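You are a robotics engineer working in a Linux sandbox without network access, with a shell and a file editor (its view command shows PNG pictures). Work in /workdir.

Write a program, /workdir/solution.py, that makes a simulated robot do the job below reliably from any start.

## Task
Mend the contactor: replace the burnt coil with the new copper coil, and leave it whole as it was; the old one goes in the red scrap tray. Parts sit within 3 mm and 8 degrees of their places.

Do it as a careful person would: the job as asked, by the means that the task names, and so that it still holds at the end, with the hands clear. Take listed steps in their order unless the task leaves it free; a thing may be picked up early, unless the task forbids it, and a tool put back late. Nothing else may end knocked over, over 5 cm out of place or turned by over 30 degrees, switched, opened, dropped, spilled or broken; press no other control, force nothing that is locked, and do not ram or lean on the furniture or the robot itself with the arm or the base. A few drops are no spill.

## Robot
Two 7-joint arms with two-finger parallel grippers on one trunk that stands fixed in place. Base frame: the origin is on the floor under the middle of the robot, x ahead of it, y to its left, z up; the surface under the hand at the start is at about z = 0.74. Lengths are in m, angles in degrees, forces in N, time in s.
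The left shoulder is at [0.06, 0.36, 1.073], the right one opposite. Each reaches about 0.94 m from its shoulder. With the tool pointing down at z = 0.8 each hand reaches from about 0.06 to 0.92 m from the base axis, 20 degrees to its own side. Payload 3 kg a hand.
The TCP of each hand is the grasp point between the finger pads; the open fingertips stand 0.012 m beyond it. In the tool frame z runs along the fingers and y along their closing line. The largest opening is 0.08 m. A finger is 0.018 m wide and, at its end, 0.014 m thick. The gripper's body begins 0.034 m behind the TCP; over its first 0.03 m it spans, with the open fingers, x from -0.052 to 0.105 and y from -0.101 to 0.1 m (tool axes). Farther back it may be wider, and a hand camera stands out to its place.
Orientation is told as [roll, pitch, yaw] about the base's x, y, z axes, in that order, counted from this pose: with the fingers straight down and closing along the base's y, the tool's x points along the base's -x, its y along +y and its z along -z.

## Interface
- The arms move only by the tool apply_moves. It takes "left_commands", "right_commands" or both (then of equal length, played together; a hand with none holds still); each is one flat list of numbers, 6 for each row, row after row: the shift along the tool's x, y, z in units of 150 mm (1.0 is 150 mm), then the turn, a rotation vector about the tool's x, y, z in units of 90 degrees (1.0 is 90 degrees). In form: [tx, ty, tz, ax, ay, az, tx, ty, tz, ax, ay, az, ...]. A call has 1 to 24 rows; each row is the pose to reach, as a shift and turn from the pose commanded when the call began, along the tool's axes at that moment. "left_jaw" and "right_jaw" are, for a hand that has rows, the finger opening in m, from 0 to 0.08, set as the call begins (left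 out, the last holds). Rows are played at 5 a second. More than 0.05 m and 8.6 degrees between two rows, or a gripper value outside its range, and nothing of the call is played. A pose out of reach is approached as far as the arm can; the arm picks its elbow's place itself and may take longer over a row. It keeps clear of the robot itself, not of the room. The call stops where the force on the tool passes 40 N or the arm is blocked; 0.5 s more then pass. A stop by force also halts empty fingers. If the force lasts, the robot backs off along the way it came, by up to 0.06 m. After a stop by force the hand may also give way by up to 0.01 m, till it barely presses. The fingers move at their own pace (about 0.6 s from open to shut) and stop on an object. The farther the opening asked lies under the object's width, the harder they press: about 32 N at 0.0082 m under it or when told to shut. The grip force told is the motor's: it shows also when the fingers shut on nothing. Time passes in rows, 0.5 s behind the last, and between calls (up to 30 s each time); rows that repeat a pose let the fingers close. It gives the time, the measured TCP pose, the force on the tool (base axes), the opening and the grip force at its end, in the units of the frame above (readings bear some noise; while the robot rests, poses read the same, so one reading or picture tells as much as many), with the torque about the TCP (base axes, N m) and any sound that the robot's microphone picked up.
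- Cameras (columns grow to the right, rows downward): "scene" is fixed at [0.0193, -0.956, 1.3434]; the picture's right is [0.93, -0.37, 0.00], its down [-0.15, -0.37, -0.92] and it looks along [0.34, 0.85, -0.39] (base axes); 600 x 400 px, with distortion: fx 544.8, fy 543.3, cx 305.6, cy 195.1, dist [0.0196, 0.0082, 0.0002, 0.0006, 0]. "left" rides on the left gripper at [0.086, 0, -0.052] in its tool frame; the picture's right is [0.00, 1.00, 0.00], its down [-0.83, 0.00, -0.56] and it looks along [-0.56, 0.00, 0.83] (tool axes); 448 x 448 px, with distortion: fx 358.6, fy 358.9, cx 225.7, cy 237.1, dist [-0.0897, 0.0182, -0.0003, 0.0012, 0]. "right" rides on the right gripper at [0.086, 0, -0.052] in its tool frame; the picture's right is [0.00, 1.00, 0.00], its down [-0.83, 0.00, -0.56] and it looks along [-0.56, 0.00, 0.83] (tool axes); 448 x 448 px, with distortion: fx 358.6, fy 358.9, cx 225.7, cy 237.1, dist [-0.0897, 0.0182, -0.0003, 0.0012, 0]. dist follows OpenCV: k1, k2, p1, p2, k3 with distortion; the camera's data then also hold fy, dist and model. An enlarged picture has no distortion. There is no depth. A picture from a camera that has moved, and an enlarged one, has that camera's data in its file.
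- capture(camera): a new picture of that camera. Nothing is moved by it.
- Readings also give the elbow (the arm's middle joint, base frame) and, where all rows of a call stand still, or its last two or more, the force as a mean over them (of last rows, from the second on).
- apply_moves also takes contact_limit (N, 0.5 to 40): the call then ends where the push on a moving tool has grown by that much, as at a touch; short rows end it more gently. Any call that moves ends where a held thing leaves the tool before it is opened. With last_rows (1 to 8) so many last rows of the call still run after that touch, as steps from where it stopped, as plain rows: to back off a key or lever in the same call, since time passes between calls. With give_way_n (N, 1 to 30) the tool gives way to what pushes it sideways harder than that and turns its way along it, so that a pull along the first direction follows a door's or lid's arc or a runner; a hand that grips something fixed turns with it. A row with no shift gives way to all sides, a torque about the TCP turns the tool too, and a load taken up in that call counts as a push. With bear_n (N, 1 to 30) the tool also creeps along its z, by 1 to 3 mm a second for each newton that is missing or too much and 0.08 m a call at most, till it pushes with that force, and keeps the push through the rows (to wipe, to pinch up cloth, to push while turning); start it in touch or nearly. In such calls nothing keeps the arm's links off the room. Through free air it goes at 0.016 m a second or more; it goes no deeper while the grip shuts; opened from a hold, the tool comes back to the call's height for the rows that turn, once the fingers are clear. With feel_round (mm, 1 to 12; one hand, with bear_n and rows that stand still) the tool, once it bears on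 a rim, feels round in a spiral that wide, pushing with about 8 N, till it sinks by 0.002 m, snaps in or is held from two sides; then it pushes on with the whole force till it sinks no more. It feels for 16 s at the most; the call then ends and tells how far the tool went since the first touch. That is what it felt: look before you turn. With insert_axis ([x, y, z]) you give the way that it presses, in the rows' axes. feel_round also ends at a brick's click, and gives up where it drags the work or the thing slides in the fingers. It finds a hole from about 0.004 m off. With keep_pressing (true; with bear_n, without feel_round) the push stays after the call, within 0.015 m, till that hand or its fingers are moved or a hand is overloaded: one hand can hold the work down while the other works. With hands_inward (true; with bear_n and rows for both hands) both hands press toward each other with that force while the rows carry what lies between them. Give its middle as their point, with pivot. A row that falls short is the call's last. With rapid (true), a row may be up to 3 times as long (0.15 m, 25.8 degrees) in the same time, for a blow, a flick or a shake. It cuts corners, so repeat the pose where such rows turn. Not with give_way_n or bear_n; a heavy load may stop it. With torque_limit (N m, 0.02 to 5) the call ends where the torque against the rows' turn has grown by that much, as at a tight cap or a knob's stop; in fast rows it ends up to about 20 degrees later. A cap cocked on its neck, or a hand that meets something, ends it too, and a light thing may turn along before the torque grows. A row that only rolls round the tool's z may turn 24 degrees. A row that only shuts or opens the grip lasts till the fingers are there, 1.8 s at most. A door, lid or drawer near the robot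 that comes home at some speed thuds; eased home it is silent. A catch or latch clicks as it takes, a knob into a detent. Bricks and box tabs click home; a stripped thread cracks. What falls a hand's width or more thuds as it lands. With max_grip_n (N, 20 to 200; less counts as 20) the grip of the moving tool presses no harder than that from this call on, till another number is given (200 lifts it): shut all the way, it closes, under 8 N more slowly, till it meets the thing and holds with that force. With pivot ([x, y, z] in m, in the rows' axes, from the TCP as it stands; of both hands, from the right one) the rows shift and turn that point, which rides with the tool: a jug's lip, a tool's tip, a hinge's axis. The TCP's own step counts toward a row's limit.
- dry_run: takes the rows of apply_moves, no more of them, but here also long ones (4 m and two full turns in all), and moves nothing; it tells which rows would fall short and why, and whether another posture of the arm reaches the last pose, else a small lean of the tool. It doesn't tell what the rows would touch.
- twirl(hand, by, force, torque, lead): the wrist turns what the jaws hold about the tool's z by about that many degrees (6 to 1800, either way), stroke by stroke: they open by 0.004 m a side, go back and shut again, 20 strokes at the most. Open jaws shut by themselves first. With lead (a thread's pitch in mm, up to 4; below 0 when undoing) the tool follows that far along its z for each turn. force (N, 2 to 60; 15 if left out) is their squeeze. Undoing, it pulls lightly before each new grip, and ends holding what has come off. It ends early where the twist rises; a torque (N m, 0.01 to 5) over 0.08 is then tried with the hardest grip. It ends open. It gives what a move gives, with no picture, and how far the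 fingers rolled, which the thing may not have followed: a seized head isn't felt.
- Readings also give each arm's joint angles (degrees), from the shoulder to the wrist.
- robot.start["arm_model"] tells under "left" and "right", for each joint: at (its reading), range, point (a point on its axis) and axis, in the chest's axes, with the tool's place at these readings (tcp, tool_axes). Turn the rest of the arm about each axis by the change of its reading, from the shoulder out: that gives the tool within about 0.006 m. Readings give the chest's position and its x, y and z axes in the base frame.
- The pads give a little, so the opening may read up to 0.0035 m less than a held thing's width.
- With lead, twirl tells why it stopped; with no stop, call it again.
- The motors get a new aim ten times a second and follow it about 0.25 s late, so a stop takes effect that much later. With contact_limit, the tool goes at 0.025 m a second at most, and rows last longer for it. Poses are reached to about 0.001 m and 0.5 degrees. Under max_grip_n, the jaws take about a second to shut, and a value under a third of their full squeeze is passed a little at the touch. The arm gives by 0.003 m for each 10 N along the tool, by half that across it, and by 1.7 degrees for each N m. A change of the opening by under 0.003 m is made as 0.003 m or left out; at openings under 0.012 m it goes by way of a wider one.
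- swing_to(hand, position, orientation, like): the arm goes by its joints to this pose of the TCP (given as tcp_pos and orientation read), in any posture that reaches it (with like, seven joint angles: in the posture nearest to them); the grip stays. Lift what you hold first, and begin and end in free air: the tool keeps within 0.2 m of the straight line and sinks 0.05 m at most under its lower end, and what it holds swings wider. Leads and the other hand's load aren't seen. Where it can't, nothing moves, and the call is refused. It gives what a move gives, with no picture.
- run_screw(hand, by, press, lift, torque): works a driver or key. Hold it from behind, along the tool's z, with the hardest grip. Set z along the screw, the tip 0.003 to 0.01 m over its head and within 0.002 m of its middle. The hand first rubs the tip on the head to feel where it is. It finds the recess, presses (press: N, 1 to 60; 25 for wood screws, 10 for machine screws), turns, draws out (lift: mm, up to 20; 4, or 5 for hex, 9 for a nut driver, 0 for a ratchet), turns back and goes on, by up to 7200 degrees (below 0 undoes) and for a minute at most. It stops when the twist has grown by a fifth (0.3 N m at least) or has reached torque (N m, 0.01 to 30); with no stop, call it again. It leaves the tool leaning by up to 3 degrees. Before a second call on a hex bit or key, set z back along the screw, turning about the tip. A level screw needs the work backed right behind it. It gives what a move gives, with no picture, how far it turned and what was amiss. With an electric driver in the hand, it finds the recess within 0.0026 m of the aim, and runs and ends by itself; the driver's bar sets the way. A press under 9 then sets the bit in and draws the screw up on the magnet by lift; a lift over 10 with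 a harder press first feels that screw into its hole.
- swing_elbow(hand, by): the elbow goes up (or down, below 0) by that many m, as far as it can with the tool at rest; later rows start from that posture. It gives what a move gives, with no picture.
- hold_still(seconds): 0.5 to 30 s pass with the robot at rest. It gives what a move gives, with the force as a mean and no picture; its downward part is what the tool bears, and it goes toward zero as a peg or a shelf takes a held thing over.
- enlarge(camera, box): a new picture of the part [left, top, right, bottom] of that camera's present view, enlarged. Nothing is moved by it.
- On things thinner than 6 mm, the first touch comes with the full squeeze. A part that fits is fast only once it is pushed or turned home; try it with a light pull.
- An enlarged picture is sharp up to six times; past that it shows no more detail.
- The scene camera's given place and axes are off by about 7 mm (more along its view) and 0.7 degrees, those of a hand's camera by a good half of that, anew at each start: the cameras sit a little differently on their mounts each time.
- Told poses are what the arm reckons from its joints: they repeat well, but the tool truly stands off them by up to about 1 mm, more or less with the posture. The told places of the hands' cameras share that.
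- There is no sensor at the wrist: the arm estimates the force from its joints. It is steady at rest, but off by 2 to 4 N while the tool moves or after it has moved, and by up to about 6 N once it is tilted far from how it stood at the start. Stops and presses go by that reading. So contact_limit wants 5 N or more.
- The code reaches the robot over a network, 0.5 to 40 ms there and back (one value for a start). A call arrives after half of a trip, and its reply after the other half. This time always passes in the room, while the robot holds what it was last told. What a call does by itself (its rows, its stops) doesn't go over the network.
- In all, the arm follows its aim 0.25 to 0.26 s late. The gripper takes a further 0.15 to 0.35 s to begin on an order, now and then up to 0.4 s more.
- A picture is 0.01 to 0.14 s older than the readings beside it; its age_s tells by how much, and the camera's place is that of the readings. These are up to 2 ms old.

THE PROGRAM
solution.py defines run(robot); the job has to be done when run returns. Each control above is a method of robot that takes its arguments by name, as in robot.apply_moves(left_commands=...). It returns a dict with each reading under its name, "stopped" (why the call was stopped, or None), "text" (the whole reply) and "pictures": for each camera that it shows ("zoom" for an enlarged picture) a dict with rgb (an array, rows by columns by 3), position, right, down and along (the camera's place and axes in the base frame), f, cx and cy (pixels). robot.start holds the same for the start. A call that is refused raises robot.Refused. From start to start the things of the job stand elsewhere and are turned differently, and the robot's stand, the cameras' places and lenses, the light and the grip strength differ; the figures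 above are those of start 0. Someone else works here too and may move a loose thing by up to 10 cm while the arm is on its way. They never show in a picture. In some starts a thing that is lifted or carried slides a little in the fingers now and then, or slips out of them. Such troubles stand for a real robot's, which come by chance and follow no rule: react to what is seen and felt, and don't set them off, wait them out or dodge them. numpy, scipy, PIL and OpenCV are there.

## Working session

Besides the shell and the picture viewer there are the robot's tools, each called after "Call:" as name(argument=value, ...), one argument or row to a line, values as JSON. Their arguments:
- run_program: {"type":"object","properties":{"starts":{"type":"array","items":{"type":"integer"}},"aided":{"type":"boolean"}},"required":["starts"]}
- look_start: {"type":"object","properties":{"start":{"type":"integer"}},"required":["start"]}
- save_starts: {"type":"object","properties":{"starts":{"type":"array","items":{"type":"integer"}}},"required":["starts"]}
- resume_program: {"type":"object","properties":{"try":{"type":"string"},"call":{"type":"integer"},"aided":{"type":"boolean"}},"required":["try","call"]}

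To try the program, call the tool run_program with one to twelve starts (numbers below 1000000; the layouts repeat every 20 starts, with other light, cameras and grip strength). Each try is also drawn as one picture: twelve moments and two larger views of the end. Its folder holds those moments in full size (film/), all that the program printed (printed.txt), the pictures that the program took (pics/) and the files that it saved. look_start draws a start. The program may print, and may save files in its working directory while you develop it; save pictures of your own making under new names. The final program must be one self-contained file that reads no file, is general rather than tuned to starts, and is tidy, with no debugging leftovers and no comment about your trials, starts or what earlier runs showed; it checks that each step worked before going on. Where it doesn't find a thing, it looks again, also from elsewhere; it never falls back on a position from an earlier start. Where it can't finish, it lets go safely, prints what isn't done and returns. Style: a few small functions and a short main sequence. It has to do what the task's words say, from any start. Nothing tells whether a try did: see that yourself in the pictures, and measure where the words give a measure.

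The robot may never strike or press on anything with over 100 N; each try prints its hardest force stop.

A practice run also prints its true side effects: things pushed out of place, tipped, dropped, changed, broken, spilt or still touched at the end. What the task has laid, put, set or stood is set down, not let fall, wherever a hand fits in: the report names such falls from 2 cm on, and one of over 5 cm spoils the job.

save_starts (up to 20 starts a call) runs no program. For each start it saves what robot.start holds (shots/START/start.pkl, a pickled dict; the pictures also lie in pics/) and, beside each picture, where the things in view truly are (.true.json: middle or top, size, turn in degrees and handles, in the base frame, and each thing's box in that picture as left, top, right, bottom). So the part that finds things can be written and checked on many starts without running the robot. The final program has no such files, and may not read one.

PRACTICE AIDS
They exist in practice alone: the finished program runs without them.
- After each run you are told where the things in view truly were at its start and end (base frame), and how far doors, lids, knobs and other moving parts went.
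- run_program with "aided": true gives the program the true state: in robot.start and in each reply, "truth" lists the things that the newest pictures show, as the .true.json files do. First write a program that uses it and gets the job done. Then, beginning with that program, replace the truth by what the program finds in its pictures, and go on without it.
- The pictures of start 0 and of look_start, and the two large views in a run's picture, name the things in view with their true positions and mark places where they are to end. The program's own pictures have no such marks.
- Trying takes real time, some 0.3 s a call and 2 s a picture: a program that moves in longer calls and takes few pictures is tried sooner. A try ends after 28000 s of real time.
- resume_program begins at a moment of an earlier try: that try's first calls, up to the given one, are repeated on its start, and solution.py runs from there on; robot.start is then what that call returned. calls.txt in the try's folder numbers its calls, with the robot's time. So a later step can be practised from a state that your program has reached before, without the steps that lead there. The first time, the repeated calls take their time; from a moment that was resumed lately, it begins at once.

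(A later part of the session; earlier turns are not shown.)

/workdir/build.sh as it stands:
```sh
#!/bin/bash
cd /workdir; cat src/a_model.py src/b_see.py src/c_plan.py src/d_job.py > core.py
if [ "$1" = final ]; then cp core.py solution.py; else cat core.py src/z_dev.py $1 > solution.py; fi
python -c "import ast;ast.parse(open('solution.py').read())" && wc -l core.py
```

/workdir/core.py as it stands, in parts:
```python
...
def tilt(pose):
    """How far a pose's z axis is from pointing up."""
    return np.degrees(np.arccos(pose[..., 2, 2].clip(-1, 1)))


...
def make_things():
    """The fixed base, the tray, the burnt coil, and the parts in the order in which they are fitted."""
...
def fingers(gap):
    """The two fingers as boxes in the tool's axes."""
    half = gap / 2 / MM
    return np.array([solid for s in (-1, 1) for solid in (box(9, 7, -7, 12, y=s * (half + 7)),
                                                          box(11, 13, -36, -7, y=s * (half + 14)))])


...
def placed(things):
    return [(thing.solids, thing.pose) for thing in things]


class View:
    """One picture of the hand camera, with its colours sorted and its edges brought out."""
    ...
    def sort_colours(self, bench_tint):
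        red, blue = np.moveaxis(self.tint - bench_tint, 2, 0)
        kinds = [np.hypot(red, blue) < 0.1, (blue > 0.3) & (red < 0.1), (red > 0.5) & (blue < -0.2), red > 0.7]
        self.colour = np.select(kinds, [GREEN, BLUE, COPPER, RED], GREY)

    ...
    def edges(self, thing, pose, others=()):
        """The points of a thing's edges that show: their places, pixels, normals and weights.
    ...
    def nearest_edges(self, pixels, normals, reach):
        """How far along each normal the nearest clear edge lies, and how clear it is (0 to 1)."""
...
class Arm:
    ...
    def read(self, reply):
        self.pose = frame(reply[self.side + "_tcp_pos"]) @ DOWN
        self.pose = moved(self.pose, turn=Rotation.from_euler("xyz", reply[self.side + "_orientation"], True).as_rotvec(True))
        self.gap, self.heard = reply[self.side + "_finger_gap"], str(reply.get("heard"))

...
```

```bash
cd /workdir && cat src/c_plan.py
```

```text
# ---------------------------------------------------------------- planning

DOWN = frame(turn=(0, 180, 0))      # the tool with its fingers straight down
HALF_TURN = frame(turn=(0, 0, 180))
HAND = np.vstack([skin(solid, 0.012) for solid in (
    box(21, 102, -50, -34), box(32, 102, -105, -50), box(10, 102, -115, -60, x=-42), box(55, 55, -230, -105),
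    box(45, 85, -150, -110, x=45))] + [
    MM * np.array([[x, y, z] for x, z in ((98, -50), (105, -68), (87, -52), (76, -58), (62, -72), (46, -82))
                   for y in (-13, 0, 13)])])

Grip = collections.namedtuple("Grip", "tool width cost")


class Reach:
    """The arm's joints, to tell which poses it reaches with room to spare."""

    def __init__(self, start):
        model = start["arm_model"]["left"]
        chest, tool = frame(start["chest position"]), frame(model["tcp"])
        chest[:3, :3], tool[:3, :3] = np.transpose(start["chest axes"]), np.transpose(model["tool_axes"])
        self.points, self.axes = carried(chest, np.array(model["point"])), model["axis"] @ chest[:3, :3].T
        self.tool, self.at = chest @ tool, np.radians(model["at"])
        self.low, self.high = np.transpose(model["range"]) + [[15, 10, 15, 32, 15, 6, 14], [-15, -10, -15, -14, -15, -10, -14]]
        self.shoulder = self.points[0, :2]

    def bearing(self, pose):
        x, y = pose[:2, 3] - self.shoulder
        return np.degrees(np.arctan2(y, x))

    def twist(self, pose):
        """How far the tool is turned about the vertical from the middle of the wrist's range."""
        return (np.degrees(np.arctan2(-pose[0, 1], pose[1, 1])) - self.bearing(pose) + 225) % 360 - 180

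    def posture(self, pose):
        """The joint angles for a pose with the elbow up, or None if they come near their limits."""
        if not 0.3 < norm((pose[:3, 3] - 0.2 * pose[:3, 2])[:2] - self.shoulder) < 0.8:
            return None
        angles = np.radians([-self.bearing(pose), 25, 0, 125, 0, 30, self.twist(pose) - 45])
        for _ in range(40):
            link, lines = np.eye(4), []
            for axis, point, angle in zip(self.axes, self.points, angles - self.at):
                lines.append((link[:3, :3] @ axis, link[:3, :3] @ point + link[:3, 3]))
                joint = np.eye(4)
                joint[:3, :3] = cv2.Rodrigues(axis * angle)[0]
                joint[:3, 3] = point - joint[:3, :3] @ point
                link = link @ joint
            tool, (axes, points) = link @ self.tool, np.swapaxes(lines, 0, 1)
            miss = np.r_[pose[:3, 3] - tool[:3, 3], np.radians(turn_between(tool, pose)), -angles[2]]
            if norm(miss) < 0.001:
                angles = np.degrees(angles)
                return angles if ((self.low < angles) & (angles < self.high)).all() else None
            slopes = np.vstack([np.cross(axes, tool[:3, 3] - points).T, axes.T, np.eye(7)[2]])
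            step = np.linalg.solve(slopes.T @ slopes + 1e-4 * np.eye(7), slopes.T @ miss)
            angles += step / max(1, abs(step).max() / 0.3)
        return None

    def works_at(self, pose):
        """Whether it reaches the pose and the one from which it comes down to it."""
        return self.posture(pose) is not None and self.posture(moved(pose, 0.06 * UP)) is not None

    def line(self, start, goal):
        """Poses from one to the other that keep off the shoulder and turn the way that the wrist can."""
        headings = [self.twist(pose) + self.bearing(pose) - 45 for pose in (start, goal)]
        leans = [moved(pose, turn=-UP * heading) for pose, heading in zip((start, goal), headings)]
        shift, turn, lean = goal[:3, 3] - start[:3, 3], headings[1] - headings[0], turn_between(*leans)
        nearest = min(0.39, *[norm(pose[:2, 3] - self.shoulder) for pose in (start, goal)])
        poses = []
        for part in np.linspace(0, 1, int(max(norm(shift) / 0.015, (abs(turn) + norm(lean)) / 6)) + 2):
            pose = moved(moved(leans[0], part * shift, part * lean), turn=UP * (headings[0] + part * turn))
            out = pose[:2, 3] - self.shoulder
            pose[:2, 3] = self.shoulder + out * max(1, nearest / norm(out))
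            poses.append(pose)
        return np.array(poses)


class Chart:
    """Where the bench is bare, cell by cell. Whatever else stands there, the leaflet above all, is a steep hill."""

    CELL, CORNER, SHAPE = 0.0025, np.array([-0.1, -0.7]), (480, 600)

    def __init__(self, views, things):
        cells = grid(*[np.arange(n) for n in self.SHAPE]) * self.CELL + self.CORNER
        bare = np.zeros(len(cells), bool)
        for view in views:
            bench = (view.colour == GREEN) | view.cover(placed(things), 6)
            bare |= view.at(bench, view.project(np.c_[cells, np.full(len(cells), BENCH)]))
        labels, _ = ndimage.label(ndimage.binary_closing(ndimage.binary_opening(bare.reshape(self.SHAPE)), iterations=2))
        bare = labels == np.bincount(labels[labels > 0]).argmax()
        outline = np.argwhere(bare)
        air = self.filled(np.vstack([outline, self.index(np.array([[0, -0.3], [0, 0.3]]))])) & ~self.filled(outline)
        air = ndimage.binary_dilation(air, iterations=3)
        self.room = ndimage.distance_transform_edt(bare) * self.CELL
        self.hills = BENCH + (2 * ndimage.distance_transform_edt(~(bare | air)) * self.CELL).clip(0, 0.28)

    def index(self, points):
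        return np.rint((points[..., :2] - self.CORNER) / self.CELL).astype(np.int32).clip(0, np.subtract(self.SHAPE, 1))

    def at(self, image, points):
        return image[tuple(np.moveaxis(self.index(points), -1, 0))]

    def filled(self, cells):
        return cv2.fillConvexPoly(np.zeros(self.SHAPE, np.uint8), cv2.convexHull(np.int32(cells[:, ::-1])), 1) > 0


class Ground:
    """The heights of the bench and of the given things on it."""

    def __init__(self, chart, things):
        self.chart = chart
        heights = chart.hills.copy()
        for thing in things:
            points = carried(thing.pose, np.vstack([skin(solid, 0.002) for solid in thing.solids]))
            np.maximum.at(heights, tuple(chart.index(points).T), points[:, 2])
        self.heights = ndimage.grey_dilation(heights, footprint=ndimage.generate_binary_structure(2, 1))
        self.widened = ndimage.grey_dilation(heights, 7)

    def headroom(self, tools, gap, load=None):
        """How far each of these tool poses could sink before the hand, or its load, comes too close."""
        tips = np.vstack([skin(solid, 0.005) for solid in fingers(gap)])
        rooms = []
        for points, heights in ((tips, self.heights), (HAND, self.widened), (load, self.widened)):
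            if points is not None:
                points = carried(tools, points)
                rooms.append((points[..., 2] - self.chart.at(heights, points)).min(-1))
        return np.min(rooms, 0)

    def clears(self, tools, grip):
        return self.headroom(tools, opening(grip)) > 1.2 * MM


def opening(grip):
    return min(0.08, grip.width + 0.014)


@functools.cache
def grips(part):
    """Ways to hold a part, as the tool's pose in its axes, the plainest first.

    The first two take it from above across its short side; only these are used to fit it.
    """
    top = max(high[2] for low, high in part.solids if high[1] == part.half[1] or high[0] == part.half[0])
    half = np.r_[part.half[:2], (top + part.half[2]) / 2]
    heart, depth = UP * (top - half[2]), top - part.grip
    found = []
    for yaw, lean, extra in itertools.product((0, 180, 90, 270), range(-175, 181, 5), range(-2, 5)):
        axes = frame(turn=UP * yaw) @ DOWN @ frame(turn=(0, lean, 0))
        back = -axes[:3, 2]
        skin_at = (half / abs(back).clip(1e-9)).min()
        out = skin_at - depth + 3 * MM * extra
        if max(0, ((part.corners - heart) @ back).max() - 0.028) <= out <= skin_at + 5.1 * MM:
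            cost = abs(lean) / 2 + 2 * abs(extra) + (8 if yaw % 180 else 0)
            found.append(Grip(moved(axes, heart + out * back), 2 * abs(axes[:3, 1]) @ part.half, cost))
    return sorted(found, key=lambda grip: grip.cost)


def level(tool):
    """Whether the tool points down well enough to work on the bench."""
    return tool[2, 2] < -0.55 and abs(tool[2, 1]) < 0.6


@functools.cache
def stages(part):
    """The ways to lay a part on the bench, nearest to upright first.

    Each comes with the grips that can lay it so, and those of them that take it on toward being fitted.
    """
    found, onward = [], [0, 1]
    for rest in part.rests[:2]:
        able = []
        for k, grip in enumerate(grips(part)):
            tool = rest @ grip.tool
            points = np.vstack([HAND, *map(corners, fingers(opening(grip)))])
            if level(tool) and carried(tool, points)[:, 2].min() > 1.3 * MM:
                able.append(k)
        found.append((rest, able, [k for k in onward if k in able]))
        onward = able
    return found
```

```bash
cd /workdir && cat src/d_job.py
```

```text
# ---------------------------------------------------------------- moving

class Arm:
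    """One arm: its last readings, and the pose that it is commanded to."""

    def __init__(self, robot, side):
        self.robot, self.side = robot, side
        self.read(robot.start)
        self.aim, self.doubt = self.pose, 1

    def read(self, reply):
        self.pose = frame(reply[self.side + "_tcp_pos"]) @ DOWN
        self.pose = moved(self.pose, turn=Rotation.from_euler("xyz", reply[self.side + "_orientation"], True).as_rotvec(True))
        self.gap, self.heard = reply[self.side + "_finger_gap"], str(reply.get("heard"))

    def play(self, poses, jaw=None, **options):
        """Moves through the poses. Tells why it did not get to the last one, or None if it did."""
        for first in range(0, len(poses), 24):
            batch = poses[first:first + 24]
            rows = [np.r_[(inv(self.aim) @ pose)[:3, 3] / 0.15, turn_between(self.aim, pose) @ self.aim[:3, :3] / 90] for pose in batch]
            orders = {self.side + "_commands": np.ravel(rows).tolist(), **options}
            if jaw is not None:
                orders[self.side + "_jaw"] = float(jaw)
            reply = self.robot.apply_moves(**orders)
            self.read(reply)
            if reply["stopped"] or "bear_n" in options or differ(self.pose, batch[-1], 0.004, 2.5):
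                self.aim, self.doubt = self.pose, 1
                return reply["stopped"] or "the arm fell short"
            share = self.doubt / (1 + self.doubt)
            self.aim = moved(batch[-1], share * (self.pose - batch[-1])[:3, 3], share * turn_between(batch[-1], self.pose))
            self.doubt = share + 0.005
        return None

    def go(self, *goals, step=0.02, wait=0, **options):
        """Moves in straight lines from goal to goal, then waits for so many rows."""
        poses, start = [], self.aim
        for goal in goals:
            shift, turn = (goal - start)[:3, 3], turn_between(start, goal)
            count = int(max(norm(shift) / step, norm(turn) / 8)) + 1
            poses += [moved(start, shift * k / count, turn * k / count) for k in range(1, count + 1)]
            start = goal
        return self.play(poses + [start] * wait, **options)


# ---------------------------------------------------------------- the job

SURVEY = [(0.42, 0.3, 15), (0.42, 0.1, 0), (0.42, -0.05, -15)]      # x, y and heading of the first looks
FURTHER = [(0.45, 0.42, 35), (0.55, 0.15, 0), (0.4, -0.2, -35)]


class Job:
    def __init__(self, robot):
        self.robot, self.arm, self.reach = robot, Arm(robot, "left"), Reach(robot.start)
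        self.base, self.tray, self.burnt, self.parts = make_things()
        self.hood = self.parts[-1]
        self.things = [self.base, self.tray, self.burnt, *self.parts]
        self.mount, self.tint, self.chart = np.eye(4), None, None
        self.held, self.grip = None, None
        self.snapped, self.misfits = True, 0

    def others(self, thing=None):
        return [t for t in self.things if t.pose is not None and t is not thing and t is not self.held]

    # ---- getting about

    def go(self, *goals, **options):
        stop = self.arm.go(*goals, **options)
        self.check_grip()
        if stop:
            raise Mishap(stop)

    def check_grip(self):
        if self.held:
            self.held.pose = self.arm.pose @ inv(self.grip.tool)
            if abs(self.arm.gap - self.grip.width) > 0.005:
                lost, self.held = self.held, None
                self.doubt_near(lost)
                raise Mishap(f"the {lost.name} is not in the fingers")

    def doubt_near(self, part):
        for thing in self.others(self.base):
            if norm((thing.pose - part.pose)[:2, 3]) < 0.06 + thing.radius:
                thing.sure = False

    def lifted(self, tools):
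        """How high these tool poses have to be for the hand and its load to pass over everything."""
        load = None
        if self.held:
            load = carried(inv(self.grip.tool), np.vstack([skin(solid, 0.006) for solid in self.held.solids]))
        room = Ground(self.chart, self.others()).headroom(tools, self.arm.gap, load)
        return tools[..., 2, 3] - room + (0.012 if self.held else 0.025)

    def travel(self, goal, **options):
        """Goes to the goal, or as near over it as is clear. A load is kept low, the empty hand high."""
        path = self.reach.line(self.arm.aim, goal)
        floor = min(path[0, 2, 3], path[-1, 2, 3])
        if not self.held and norm((goal - path[0])[:2, 3]) > 0.03:
            floor = max(floor, BENCH + 0.12)
        heights, apart = self.lifted(path).clip(floor), abs(np.arange(len(path)) - np.arange(len(path))[:, None])
        path[:, 2, 3] = (heights - 0.018 * (apart - 1).clip(0)).max(1)
        end = moved(goal, UP * max(0, self.lifted(goal) - goal[2, 3]))
        if path[0, 2, 3] > self.arm.aim[2, 3] + 0.003:
            self.go(path[0], step=0.012 if self.held else 0.03)
        self.go(*(path if self.held else path[::2]), path[-1], end, step=0.025 if self.held else 0.045, wait=1, **options)

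    # ---- looking

    def look(self):
        riders = [(fingers(self.arm.gap), self.arm.pose)] + placed([self.held] if self.held else [])
        picture = self.robot.enlarge(camera="left", box=[0, 0, 448, 448])["pictures"]["zoom"]
        view = View(picture, self.mount, riders)
        if self.tint is None:
            tints = view.tint[(view.tint[..., 0] < -0.08) & (view.tint[..., 1] < -0.05)]
            self.tint = np.median(tints, 0)
        view.sort_colours(self.tint)
        return view

    def survey(self, stations):
        views = []
        for x, y, heading in stations:
            station = moved(moved(DOWN, (x, y, 1.15), (0, 12, 0)), turn=UP * heading)
            if self.chart:
                self.travel(station)
            else:
                self.go(moved(self.arm.aim, UP * (1.15 - self.arm.aim[2, 3])), station, step=0.045, wait=1)
            views.append(self.look())
        return views

    def view_from(self, point, heading, distance):
        """A picture of a point, taken with about that heading and from at least that far."""
        ground = Ground(self.chart, self.others())
        for far, turn in itertools.product((1, 1.3, 1.7, 2.2), (0, -20, 20, -45, 45, -90, 90)):
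            tool = moved(DOWN, point, UP * (heading + turn)) @ frame(far * distance * np.array([0.56, 0, -0.83]) - (0.086, 0, -0.052))
            if ground.headroom(tool, 0.08) > 0.025 and self.reach.posture(tool) is not None:
                self.travel(tool, **({} if self.held else {"jaw": 0.08}))
                return self.look()
        raise Mishap("no place to look from")

    def heading(self):
        return np.degrees(np.arctan2(-self.arm.aim[0, 1], self.arm.aim[1, 1]))

    def lying_at(self, thing, views, point, rests, slack=RESTING):
        """The best match for a thing that lies on the bench near a point."""
        shapes = [shape for rest in rests for shape in spun(rest, range(0, 180 if abs(rest[2, 2]) > 0.99 else 360, 6))]
        places = np.r_[point[:2], BENCH] + lattice((0.026, 0.026, 0), 0.002)
        others = self.others(thing)
        return fit(thing, views, search(thing, views, shapes, places, others, 2 + 2 * len(rests)), slack, others)

    def sightings(self, thing, views, rests):
        """Where a thing may lie, by pictures from afar, the likeliest first."""
        points = [(view, point) for view in views for point in blobs(thing, view, self.others(thing), 3)]
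        matches = [self.lying_at(thing, [view], point, rests, (9, 9, 4, 0.1, 0.1, 9)) for view, point in points
                   if self.chart is None or self.chart.at(self.chart.hills, point) < BENCH + 0.02 + 2 * thing.radius]
        return sorted(matches, key=lambda match: (-seen(match), -match.support))

    def inspect(self, thing, point):
        """The best match for a thing near a point, from two close pictures, whichever way it lies."""
        middle = self.reach.bearing(frame(point)) - 45
        turn = -70 if (self.heading() - middle + 180) % 360 > 180 else 70
        views = [self.view_from(point, heading, 0.12 + 1.8 * thing.radius) for heading in (self.heading(), self.heading() + turn)]
        others = self.others(thing)
        match = self.lying_at(thing, views, point, thing.rests)
        if thing.pose is not None:
            match = best([match, fit(thing, views, [thing.pose, self.seat(thing)], RESTING, others)])
        askew = fit(thing, views, [match.pose], FREE, others)
        if thing is not self.tray and not (askew.coloured and askew.share > 0.68):
            places = np.r_[point[:2], BENCH + 0.05] + lattice((0.036, 0.036, 0.048), 0.003)
            askew = best([askew, fit(thing, views, search(thing, views, TUMBLES, places, others, 20), FREE, others)])
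        return askew if askew.support > match.support + 0.12 * abs(match.support) else match

    def find(self, thing, views=()):
        """Finds a thing: where it was last, then round about, then anywhere on the bench."""
        last, tried = thing.pose, []
        looks = [lambda: views or [self.view_from(np.r_[last[:2, 3], BENCH], self.heading(), 0.33)],
                 lambda: self.survey(SURVEY), lambda: self.survey(FURTHER)]
        for look in looks:
            matches = self.sightings(thing, look(), thing.rests)
            points = [match.pose[:3, 3] for match in matches if seen(match)][:3]
            if last is not None:
                points += [last[:3, 3], np.r_[self.base.pose[:2, 3], BENCH + 0.04]]
            for point in points + [match.pose[:3, 3] for match in matches[:2]]:
                if all(norm(point[:2] - other[:2]) > 0.02 for other in tried):
                    tried.append(point)
                    match = self.inspect(thing, point)
                    if seen(match):
                        flipped = last is not None and match.pose[:3, 0] @ last[:3, 0] + match.pose[:3, 1] @ last[:3, 1] < 0
                        thing.pose, thing.sure = match.pose @ HALF_TURN if flipped else match.pose, True
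                        return
        raise Stuck(f"the {thing.name} is nowhere to be seen")

    def track(self, thing, view):
        """Brings a thing's pose up to date from a picture; a mishap if it is no longer about there."""
        match = follow(thing, view, self.others(thing), (0.008, 0.008, 0), UP, RESTING)
        if not seen(match):
            thing.sure = False
            raise Mishap(f"the {thing.name} is not where it was")
        thing.pose, thing.sure = match.pose, True

    def get_bearings(self):
        """Charts the bench, finds the things, and learns how the camera sits by looking at the contactor from all round."""
        whole = closed_contactor(self.base, self.hood)
        views, matches = [], []
        for stations in (SURVEY, FURTHER):
            if not any(seen(match) and match.share > 0.65 for match in matches):
                views += self.survey(stations)
                matches = self.sightings(whole, views, whole.rests)
        if not any(seen(match) and match.share > 0.65 for match in matches):
            raise Stuck("the contactor is nowhere to be seen")
        whole.pose = moved(matches[0].pose, UP * (BENCH + whole.half[2] - matches[0].pose[2, 3]))
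        self.put_together(whole)
        self.chart = Chart(views, self.others())
        good, poses = [], []
        middle = self.reach.bearing(whole.pose) - 45
        for source in views + [middle + turn for turn in (120, 40, -120, -40)]:
            view = source if source in views else self.view_from(whole.pose[:3, 3], source, 0.2)
            shapes = spun(moved(whole.pose, -whole.pose[:3, 3]), (-3, 0, 3))
            guesses = search(whole, [view], shapes, whole.pose[:3, 3] + lattice((0.024, 0.024, 0.012), 0.0015), [], 2)
            match = fit(whole, [view], [whole.pose, *guesses], (9, 9, 9, 1, 1, 3), [])
            if match.share > 0.65:
                good.append(view)
                poses.append(match.pose)
                self.mount[:], whole.pose = solve_mount(whole, good, poses)
        if sum(view not in views for view in good) < 3:
            raise Stuck("the contactor could not be measured")
        self.put_together(whole)
        for thing in (self.tray, self.parts[0]):
            self.find(thing, views)
        self.chart = Chart(views, self.others())

    def put_together(self, whole):
        self.base.pose = moved(whole.pose, UP * (self.base.half[2] - whole.half[2]))
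        for part in (self.burnt, *self.parts[1:]):
            part.pose, part.sure = self.seat(part), True

    # ---- where things are to go

    def seat(self, part):
        return moved(self.base.pose, UP * (part.seat - self.base.half[2]))

    def seated(self, part):
        seat, limit = self.seat(part), 0.0016 if part.name == "spring" else 0.002
        if part.name == "spring":
            return norm((part.pose - seat)[:3, 3]) < limit and abs(part.pose[2, 2]) > 0.995
        return not (differ(part.pose, seat, limit, 4) and differ(part.pose, seat @ HALF_TURN, limit, 4))

    def on_base(self, part):
        """Whether a part sits in the contactor, or lies on or against it."""
        x, y, _ = (inv(self.base.pose) @ part.pose)[:3, 3]
        return abs(x) < 0.05 and abs(y) < 0.04

    def scrapped(self):
        inside = abs(carried(inv(self.tray.pose) @ self.burnt.pose, self.burnt.corners)[:, :2]) < self.tray.half[:2]
        return self.held is not self.burnt and inside.all() and tilt(self.burnt.pose) < 10

    def tray_places(self):
        floor = moved(self.tray.pose, UP * (0.004 + self.burnt.half[2] - self.tray.half[2]))
        shifts = sorted(lattice((0.02, 0.03, 0), 0.01), key=norm)
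        turn = turn_between(self.tray.pose, self.burnt.pose)[2]
        return [moved(floor @ frame(shift), turn=UP * (turn + extra)) for shift in shifts for extra in (0, 30, -30, 60, -60, 90, -90, 180)]

    def bench_places(self, part, rest):
        """Places to lay a part: well clear of the other things and the bench's edges, in easy reach, and near."""
        spots = np.r_[self.base.pose[:2, 3], BENCH] + lattice((0.3, 0.39, 0), 0.015)
        out = norm(spots[:, :2] - self.reach.shoulder, axis=1)
        rooms = [np.ones(len(spots)), (self.chart.at(self.chart.room, spots) - part.radius) / 0.06, (out - 0.33) / 0.11, (0.76 - out) / 0.1]
        for other in self.others(part):
            wanted = 0.09 if self.hood in (part, other) else 0.045
            rooms.append((norm(spots[:, :2] - other.pose[:2, 3], axis=1) - part.radius - other.radius) / wanted)
        room = np.min(rooms, 0)
        merit = room - 0.5 * norm(spots[:, :2] - part.pose[:2, 3], axis=1)
        order = [k for k in np.argsort(-merit)[:150] if room[k] > 0.2]
        yaw = turn_between(rest, part.pose)[2] if tilt(part.pose) > 45 else np.degrees(np.arctan2(part.pose[1, 0], part.pose[0, 0]))
        places = [(abs(turn) / 1500 - merit[k], k, turn) for k in order for turn in range(-150, 181, 30)]
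        return [moved(rest, spots[k], UP * (yaw + turn)) for _, k, turn in sorted(places)]

    def plan(self, part, where):
        """The grip to take and the pose to put the part in: where it is to go, or else on the bench on its way there."""
        ground, every = Ground(self.chart, self.others(part)), grips(part)

        def works(pose, grip):
            return level(pose @ grip.tool) and ground.clears(pose @ grip.tool, grip) and self.reach.works_at(pose @ grip.tool)

        def first_place(places, grip, onward):
            clear = ground.clears(np.array(places) @ grip.tool, grip) if places else []
            return next((place for place in itertools.islice(itertools.compress(places, clear), 200)
                         if works(place, grip) and any(works(place, after) for after in onward)), None)

        def choices(allowed):
            if self.held:
                return [self.grip] if self.grip_number in allowed else []
            ranked = sorted(allowed, key=lambda k: every[k].cost + abs(self.reach.twist(part.pose @ every[k].tool)) / 100)
            return itertools.islice((every[k] for k in ranked if works(part.pose, every[k])), 25)

        seats = [self.seat(part)] + ([] if part is self.hood else [self.seat(part) @ HALF_TURN])
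        routes = []
        if where == "seat":
            routes.append(([0, 1], lambda: seats, None))
        elif where == "tray":
            routes.append((stages(part)[0][1], self.tray_places, None))
        for rest, able, onward in stages(part):
            if part is self.hood and rest is part.rests[0]:
                onward = [k for k in onward if self.reach.works_at(seats[0] @ every[k].tool)]
            routes.append((able, functools.partial(self.bench_places, part, rest), [every[k] for k in onward[:12]]))
        for allowed, places, onward in routes:
            places = places()
            for grip in choices(allowed):
                place = first_place(places, grip, onward or [grip])
                if place is not None:
                    return grip, place, "bench" if onward else where
        raise Stuck(f"there is no way to take the {part.name} to the {where}")

    # ---- handling

    def take(self, part, grip):
        self.travel(moved(part.pose @ grip.tool, 0.06 * UP), jaw=opening(grip))
        for above in (0.06, 0):
            before = part.pose
            self.track(part, self.look())
            if differ(before, part.pose, 0.004 if above else 0.002, 180 if part.name == "spring" else 4):
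                raise Mishap(f"the {part.name} has moved")
            if above:
                tool = part.pose @ grip.tool
                across = tool[:3, 1] * tool[2, 1]
                self.go(moved(tool, 0.035 * (UP - across)))
                self.arm.go(tool, step=0.005, wait=1, contact_limit=7)
                if differ(self.arm.pose, tool, 0.0025, 3):
                    self.doubt_near(part)
                    raise Mishap(f"something is in the way of the fingers at the {part.name}")
        self.arm.go(jaw=0, wait=7, max_grip_n=part.squeeze)
        self.grip_number = next(k for k, other in enumerate(grips(part)) if other is grip)
        in_hand = inv(self.arm.pose) @ part.pose
        nominal = inv(grip.tool)
        self.held, self.grip = part, grip._replace(tool=inv(moved(nominal, (in_hand - nominal)[:3, 3] * (1, 0, 1))))
        self.snapped &= part is not self.hood
        self.check_grip()

    def feel_grip(self, view):
        """Sees how the held part lies in the fingers."""
        axes = self.arm.pose[:3, :3]
        match = follow(self.held, view, [], (0.008, 0, 0.008), axes[:, 1], GRIPPED, axes)
        if seen(match):
            self.held.pose, self.grip = match.pose, self.grip._replace(tool=inv(match.pose) @ self.arm.pose)

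    def lower(self, place):
        """Lowers the held part till it touches, and tells how far over its place it then is."""
        self.arm.go(moved(place @ self.grip.tool, -0.002 * UP), step=0.005, contact_limit=6)
        self.check_grip()
        return (self.held.pose - place)[2, 3]

    def let_go(self):
        part, self.held = self.held, None
        self.arm.go(jaw=opening(self.grip), wait=4)
        self.go(moved(self.arm.aim, 0.06 * UP), step=0.015, wait=1)
        return part

    def put(self, place, where):
        part = self.held
        self.travel(place @ self.grip.tool)
        view = self.look()
        self.feel_grip(view)
        if where == "tray":
            before = self.tray.pose
            self.track(self.tray, view)
            place = self.tray.pose @ inv(before) @ place
        tool = place @ self.grip.tool
        self.go(moved(tool, UP * max(self.arm.aim[2, 3] - tool[2, 3], 0)))
        short = self.lower(place)
        if short > 0.0025 and where == "seat":
            self.arm.go(wait=3, bear_n=8, feel_round=3)
            self.check_grip()
            short = (part.pose - place)[2, 3]
        if short > (0.0025 if where == "seat" else 0.005):
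            self.misfits += 1
            self.doubt_near(part)
            raise Mishap(f"the {part.name} stops {short / MM:.0f} mm over its place")
        if where == "seat" and part is self.hood:
            self.press_home()
        self.misfits = 0
        self.let_go()
        part.pose = moved(place, (part.pose - place)[:3, 3] * (1, 1, 0))
        self.track(part, self.look())

    def press_home(self):
        for force in (15, 24, 30):
            self.arm.go(wait=6, bear_n=force)
            if "snap" in self.arm.heard or "click" in self.arm.heard:
                self.snapped = True
                return

    # ---- what to do next

    def next_move(self):
        """The part to move next and where to, or None when all is done."""
        if self.held:
            part = self.held
        elif not self.scrapped():
            part = self.burnt
        else:
            part = next((p for p in self.parts if not self.seated(p) or (p is self.hood and not self.snapped)), None)
        if part is None:
            return None
        later = self.parts if part is self.burnt else self.parts[self.parts.index(part) + 1:]
        in_the_way = [p for p in later if self.on_base(p)]
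        if in_the_way and not self.held:
            return max(in_the_way, key=lambda p: carried(p.pose, p.corners)[:, 2].max() + (0.01 if p is self.hood else 0)), "bench"
        if part is self.burnt:
            return part, "tray"
        ready = self.scrapped() and all(self.seated(p) for p in self.parts[:self.parts.index(part)])
        return part, "seat" if ready and not in_the_way and self.misfits < 2 else "bench"

    def in_doubt(self):
        """A thing whose place is not sure and that can be seen: of those in the contactor, only the topmost."""
        stack = sorted((p for p in self.others(self.base) if self.on_base(p)), key=lambda p: p.pose[2, 3] + (0.04 if p is self.hood else 0))
        doubted = [t for t in self.others(self.base) if not t.sure and t not in stack[:-1]]
        if self.held:
            return self.tray if self.tray in doubted and self.held is self.burnt else None
        return min(doubted, key=lambda t: norm((t.pose - self.arm.pose)[:3, 3]), default=None)

    def step(self):
        """Does the next thing that is to be done; tells whether there was one."""
        thing = self.in_doubt()
        if thing:
            self.find(thing)
            return True
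        move = self.next_move()
        if move:
            grip, place, where = self.plan(*move)
            if not self.held:
                self.take(move[0], grip)
            self.put(place, where)
        return bool(move)

    def hands_clear(self):
        if self.held:
            self.lower(moved(self.held.pose, -0.15 * UP))
            self.let_go()
        self.arm.go(moved(self.arm.aim, UP * max(0, 1.0 - self.arm.aim[2, 3])), step=0.04)


def run(robot):
    spare = Arm(robot, "right")
    spare.go(moved(spare.aim, UP * (1.13 - spare.aim[2, 3])), moved(DOWN, (0.35, -0.45, 1.13)), step=0.045)
    job = Job(robot)
    try:
        job.get_bearings()
        for _ in range(60):
            try:
                if not job.step():
                    print("The contactor is mended and the burnt coil is in the scrap tray.")
                    break
            except Mishap as mishap:
                print(f"Trying again: {mishap}.")
                if not job.held:
                    job.arm.go(jaw=max(job.arm.gap, opening(job.grip)) if job.grip else 0.08, wait=2)
        else:
            raise Stuck("too many tries")
    except (Stuck, Mishap, robot.Refused) as reason:
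        print(f"Not finished: {reason}.")
    job.hands_clear()
```

```bash
cd /workdir && cat src/z_dev.py; ls runs | tail
```

```text
# ================================================================ development harness (not in the final program)
import pickle, time, builtins, traceback, zlib
np.set_printoptions(suppress=True, legacy='1.25')
_log = open('log.txt', 'w'); _truth = {}; _job = [None]; _t = [0]; _n = [0]; _calls = [0]; _t0 = time.process_time()
_NAME = {'hood': 'contactor hood', 'carrier': 'blue contact carrier', 'core': 'moving core', 'spring': 'return spring', 'burnt coil': 'burnt coil', 'new coil': 'copper coil', 'scrap tray': 'red scrap tray'}
def log(*a): builtins.print(f'{_t[0]:6.1f} c{_calls[0]}', *a, file=_log, flush=True)
def print(*a): log('PRINT', *a); builtins.print(*a)
def _pp(T): return f'{np.round(T[:3,3]*1000,1).tolist()} yaw {np.degrees(np.arctan2(T[1,0],T[0,0])):.1f} tilt {tilt(T):.1f}'
def _err(th, T=None):
    T = th.pose if T is None else T; t = _truth.get(_NAME.get(th.name))
    if not t: return _pp(T)
    c = t.get('centre') or t['top'][:2] + [0.755]
    return f"{_pp(T)} | err {np.round((T[:3,3]-c)*1000,1).tolist()} true yaw {t['yaw']} tilt {t.get('tilt')}"
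class _Robot:
    def __init__(s, r): s.r = r; s.start = r.start; s.Refused = r.Refused; s.note(r.start)
    def note(s, rep):
        _t[0] = rep.get('time', _t[0])
        for t in rep.get('truth') or []:
            o = _truth.get(t['name']); j = _job[0]
            if o and 'centre' in o and 'centre' not in t: continue
            held = j and j.held and _NAME[j.held.name] == t['name']
            if o and 'centre' in o and not held and np.abs(np.subtract(o['centre'], t['centre'])).max() > 0.0025 and t['name'] != 'leaflet':
                log('     truth moved', t['name'], o['centre'], '->', t['centre'], t['yaw'], t['tilt'])
            _truth[t['name']] = t
    def __getattr__(s, k):
        def call(**a):
            rep = getattr(s.r, k)(**a); _calls[0] += 1; s.note(rep)
            if k != 'enlarge':
                ex = [l[:130] for l in rep['text'].split('\n') if not l.startswith(('left', 'right', 'time', 'chest', 'stops so far', 'hardest press')) and 'changed by as much' not in l]
                if ex: log('     txt', ex, rep['left_tcp_pos'], rep['left_finger_gap'])
                q = rep['left_joint angles']
                if abs(q[2]) > 35: log('     ODD posture', q, rep['left_tcp_pos'])
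            else: s.pic = rep['pictures']['zoom']
            return rep
        return call
def _wrap(cls, name, before=None, after=None):
    f = getattr(cls, name)
    def g(*a, **k):
        if before: before(*a, **k)
        r = f(*a, **k)
        if after: after(r, *a, **k)
        return r
    setattr(cls, name, g)
def _looked(v, j):
    v.n = _n[0]; _n[0] += 1
    pickle.dump(dict(pic=j.robot.pic, mount=j.mount.copy(), tint=j.tint, tool=j.arm.pose, gap=j.arm.gap, held=j.held and j.held.name, poses={t.name: t.pose for t in j.things}, truth=dict(_truth)), open(f'v{v.n:03d}.pkl', 'wb'))
_wrap(Job, '__init__', after=lambda r, j, rb: _job.__setitem__(0, j))
_wrap(Job, 'look', after=_looked)
_wrap(Job, 'get_bearings', after=lambda r, j: (log('mount', np.round(j.mount[:3, 3] * 1000, 1), np.round(turn_between(np.eye(4), j.mount), 2), 'hood', _err(j.hood)), pickle.dump(j.chart, open('chart.pkl', 'wb')) if 0 else None))
_wrap(Job, 'plan', after=lambda r, j, p, w: log('PLAN', p.name, w, '->', r[2], 'cost', r[0].cost, _pp(r[1]), 'cpu', round(time.process_time() - _t0)))
_wrap(Job, 'find', before=lambda j, t, *a: log('FIND', t.name), after=lambda r, j, t, *a: log('  found', t.name, _err(t)))
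_wrap(Job, 'inspect', after=lambda m, j, t, p: log('  inspect v%d' % (_n[0] - 1), np.round(p, 3), int(m.coloured), round(m.support), round(m.share, 2), _err(t, m.pose)))
_wrap(Job, 'lower', after=lambda r, j, p: log('  lower short', round(r * 1000, 1), 'xy', np.round((j.held.pose - p)[:2, 3] * 1000, 1), _err(j.held)))
_follow = follow
def follow(thing, view, *a):
    m = _follow(thing, view, *a)
    log('  follow v%d' % view.n, thing.name, 'HELD' if thing is _job[0].held else '', int(m.coloured), round(m.support), round(m.share, 2), 'd', np.round((m.pose - thing.pose)[:3, 3] * 1000, 1), _err(thing, m.pose)); return m
_run = run
def run(robot):
    try: _run(_Robot(robot))
    except Exception: log(traceback.format_exc()); raise
    finally: log('END cpu', round(time.process_time() - _t0), {k: (t.get('centre'), t['yaw'], t.get('tilt')) for k, t in _truth.items() if k in _NAME.values()})
007_start22
007_start24
007_start25
007_start26
007_start29
008_start1
009_start21
009_start41
010_start40
011_start40
```

```bash
cd /workdir && ./build.sh
```

```text
1070 core.py
```

Call:
run_program(
  starts=[0],
  aided=true,
)

```text
start 0: the program crashed; ended at 8 s after 7 calls; force stops 0; side effects: none; picture: runs/012_start0/film.png
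truly, at the start (base frame, m): copper coil middle [0.396, 0.015, 0.754], turned 74.0 degrees; blue contact carrier middle [0.44, 0.13, 0.821], turned -90.0 degrees; contactor hood middle [0.44, 0.13, 0.792], turned -90.0 degrees; red scrap tray top [0.371, -0.121, 0.744], turned -83.0 degrees; red scrap tray middle [0.371, -0.121, 0.755], turned -83.0 degrees; leaflet middle [0.682, 0.102, 0.873], turned -75.0 degrees
truly, at the end (base frame, m): copper coil middle [0.396, 0.015, 0.754], turned 74.0 degrees; blue contact carrier middle [0.44, 0.13, 0.821], turned -90.0 degrees; contactor hood middle [0.44, 0.13, 0.792], turned -90.0 degrees; red scrap tray top [0.371, -0.121, 0.744], turned -83.0 degrees; red scrap tray middle [0.371, -0.121, 0.755], turned -83.0 degrees; leaflet middle [0.682, 0.102, 0.873], turned -75.0 degrees
Traceback (most recent call last):
  File "solution.py", line 1132, in run
    try: _run(_Robot(robot))
         ~~~~^^^^^^^^^^^^^^^
  File "solution.py", line 1056, in run
    job.get_bearings()
    ~~~~~~~~~~~~~~~~^^
  File "solution.py", line 1112, in g
    r = f(*a, **k)
  File "solution.py", line 817, in get_bearings
    matches = self.sightings(whole, views, whole.rests)
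  File "solution.py", line 765, in sightings
    return sorted(matches, key=lambda match: (-seen(match), -match.support))
  File "solution.py", line 765, in <lambda>
    return sorted(matches, key=lambda match: (-seen(match), -match.support))
                                              ^^^^^^^^^^^^
TypeError: The numpy boolean negative, the `-` operator, is not supported, use the `~` operator or the logical_not function instead.
```

```bash
cd /workdir && sed -i 's/key=lambda match: (-seen(match), -match.support))/key=lambda match: (not seen(match), -match.support))/' src/d_job.py && ./build.sh
```

```text
1070 core.py
```

Call:
run_program(
  starts=[0],
  aided=true,
)

```text
start 0: the program ran to its end; ended at 65 s after 33 calls; force stops 0; side effects: none; picture: runs/013_start0/film.png
truly, at the start (base frame, m): copper coil middle [0.396, 0.015, 0.754], turned 74.0 degrees; blue contact carrier middle [0.44, 0.13, 0.821], turned -90.0 degrees; contactor hood middle [0.44, 0.13, 0.792], turned -90.0 degrees; red scrap tray top [0.371, -0.121, 0.744], turned -83.0 degrees; red scrap tray middle [0.371, -0.121, 0.755], turned -83.0 degrees; leaflet middle [0.682, 0.102, 0.873], turned -75.0 degrees
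truly, at the end (base frame, m): copper coil middle [0.396, 0.015, 0.754], turned 74.0 degrees; blue contact carrier middle [0.44, 0.13, 0.821], turned -90.0 degrees; contactor hood middle [0.44, 0.13, 0.792], turned -90.0 degrees; red scrap tray top [0.371, -0.121, 0.744], turned -83.0 degrees; red scrap tray middle [0.371, -0.121, 0.755], turned -83.0 degrees
Not finished: the scrap tray is nowhere to be seen.
```

```bash
cd /workdir && cut -c1-230 runs/013_start0/log.txt; ls runs/013_start0; cat tv.py
```

```text
  33.1 c16 FIND scrap tray
  40.9 c20   inspect v8 [ 0.34  -0.144  0.755] 1 0 0.0 [313.8, -170.3, 755.0] yaw 0.0 tilt 0.0 | err [-57.2, -49.3, 0.0] true yaw -83.0 tilt 0
  64.2 c32 PRINT Not finished: the scrap tray is nowhere to be seen.
  65.5 c33 END cpu 7 {'copper coil': ([0.396, 0.015, 0.754], 74.0, 0), 'blue contact carrier': ([0.44, 0.13, 0.821], -90.0, 0), 'contactor hood': ([0.44, 0.13, 0.792], -90.0, 0), 'red scrap tray': ([0.371, -0.121, 0.755], -83.0, 0
calls.txt
film
film.png
log.txt
pics
printed.txt
solution.py
v000.pkl
v001.pkl
v002.pkl
v003.pkl
v004.pkl
v005.pkl
v006.pkl
v007.pkl
v008.pkl
v009.pkl
v010.pkl
v011.pkl
v012.pkl
v013.pkl
v014.pkl
import pickle,glob,numpy as np,cv2,time,sys
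exec(open('src/a_model.py').read()+open('src/b_see.py').read())
DOWN=np.diag([-1.,1.,-1.])
def tool_of(l,side='left'):
    T=frame(l[side+'_tcp_pos']); T[:3,:3]=Rotation.from_euler('xyz',l[side+'_orientation'],degrees=True).as_matrix()@DOWN; return T
def load(f,mount,tint=None):
    r,l=pickle.load(open(f,'rb')); v=View(r['pictures']['zoom'],tool_of(l),l['left_finger_gap'],mount); v.truth={t['name']:t for t in r['truth'] if 'centre' in t or t['name'] not in [u['name'] for u in r['truth'] if 'centre' in u]}
    if tint is not None: v.sort_colours(tint)
    return v
def tint_of(v):
    t=v.tint.reshape(-1,2); return np.median(t[(t[:,0]<-0.08)&(t[:,1]<-0.05)],0)
PAL=np.array([[0,160,0],[0,0,255],[255,0,0],[255,140,0],[230,230,230],[40,40,40]],np.uint8)
def draw(v,items,size=448,text=''):
    im=cv2.resize(np.uint8((v.rgb-4).clip(0,255)),None,fx=2,fy=2)
    for th,pose,others in items:
        _,px,n,w=v.edges(th,pose,others); m,c=v.nearest_edges(px,n,2.5); s=c*np.exp(-(m/1.8)**2)
        for p,q in zip(px,s): cv2.circle(im,tuple(np.rint(p*2+.5).astype(int).tolist()),2,(255,255,0) if q>.4 else (255,0,255),-1)
    im=cv2.resize(im[::-1,::-1],(size,size),interpolation=cv2.INTER_AREA); cv2.putText(im,text,(3,12),0,0.42,(255,255,255),1); return im
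def sheet(ims,cols,name='pics/m.png'):
    ims=list(ims)+[np.zeros_like(ims[0])]*(-len(ims)%cols)
    cv2.imwrite(name,np.vstack([np.hstack(ims[i:i+cols]) for i in range(0,len(ims),cols)])[:,:,::-1])
def yaw_of(T): return np.degrees(np.arctan2(T[1,0],T[0,0]))
if __name__=='__main__':
    ims=[]
    for d,ids in (('007_start26',(1,7,11,15,23,28)),('007_start24',(1,10,14,18,26,36)),('007_start20',(1,10,14,18,20,23)),('008_start1',(10,25,39,6,20,30))):
        t=tint_of(load(f'runs/{d}/01_survey.pkl',np.eye(4))) if d!='008_start1' else tint_of(load(glob.glob(f'runs/{d}/10_*')[0],np.eye(4)))
        for i in ids:
            v=load(glob.glob(f'runs/{d}/{i:02d}_*')[0],np.eye(4),t); ims.append(cv2.resize(PAL[v.colour][::-1,::-1],(280,280)))
    sheet(ims,6)
```

```bash
cd /workdir && cat > sv.py <<'E'
import pickle,glob,numpy as np,cv2,time,sys
exec(open('core.py').read())
np.set_printoptions(suppress=True, legacy='1.25')
PAL=np.array([[0,160,0],[0,0,255],[255,0,0],[255,140,0],[230,230,230],[40,40,40]],np.uint8)
def things_of(d):
    base,tray,burnt,parts=make_things(); T={t.name:t for t in [base,tray,burnt,*parts]}
    for k,t in T.items(): t.pose=d['poses'][k]
    return T
def rundir(r): return r if '/' in r else glob.glob(f'runs/{r}*')[0]
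def load(run,n,T=None):
    d=pickle.load(open(f'{rundir(run)}/v{n:03d}.pkl','rb')); T=T or things_of(d)
    v=View(d['pic'],d['mount'],[(fingers(d['gap']),d['tool'])]+placed([T[d['held']]] if d['held'] else []))
    v.sort_colours(d['tint']); v.d=d; v.T=T; v.n=n
    return v
def draw(v,items,size=448,text=''):
    im=cv2.resize(np.uint8((v.rgb-4).clip(0,255)),None,fx=2,fy=2)
    for th,pose,others in items:
        _,px,n,w=v.edges(th,pose,others)
        if not len(px): continue
        m,c=v.nearest_edges(px,n,2.5); s=c*np.exp(-(m/1.8)**2)
        for p,q in zip(px,s): cv2.circle(im,tuple(np.rint(p*2+.5).astype(int).tolist()),2,(255,255,0) if q>.4 else (255,0,255),-1)
    im=cv2.resize(im[::-1,::-1],(size,size),interpolation=cv2.INTER_AREA); cv2.putText(im,text,(3,12),0,0.42,(255,255,255),1); return im
def allitems(v):
    ts=[t for t in v.T.values() if t.pose is not None]
    return [(t,t.pose,[o for o in ts if o is not t]) for t in ts]
def sheet(ims,cols,name='pics/m.png'):
    ims=list(ims)+[np.zeros_like(ims[0])]*(-len(ims)%cols)
    cv2.imwrite(name,np.vstack([np.hstack(ims[i:i+cols]) for i in range(0,len(ims),cols)])[:,:,::-1])
def yaw_of(T): return np.degrees(np.arctan2(T[1,0],T[0,0]))
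def pp(T): return f'{np.round(T[:3,3]*1000,1).tolist()} yaw {yaw_of(T):.1f} tilt {tilt(T):.1f}'
if __name__=='__main__':
    flags=[a for a in sys.argv[1:] if a.startswith('-')]; args=[a for a in sys.argv[1:] if not a.startswith('-')]
    ims=[]; run=None; todo=[]
    for a in args:
        if '_' in a: run=a
        else: todo.append((run,int(a)))
    size=600 if len(todo)<=2 else 448 if len(todo)<=6 else 336
    for run,n in todo:
        v=load(run,n); ims.append(draw(v,[] if '-p' in flags else allitems(v),size,f'{run} v{n}'))
        if '-c' in flags: ims.append(cv2.resize(PAL[v.colour][::-1,::-1],(size,size)))
    sheet(ims,min(len(ims),3 if size==448 and '-c' not in flags else 4))
E
python sv.py 013_ 0 1 2 8 -c
```

```text
(no output)
```

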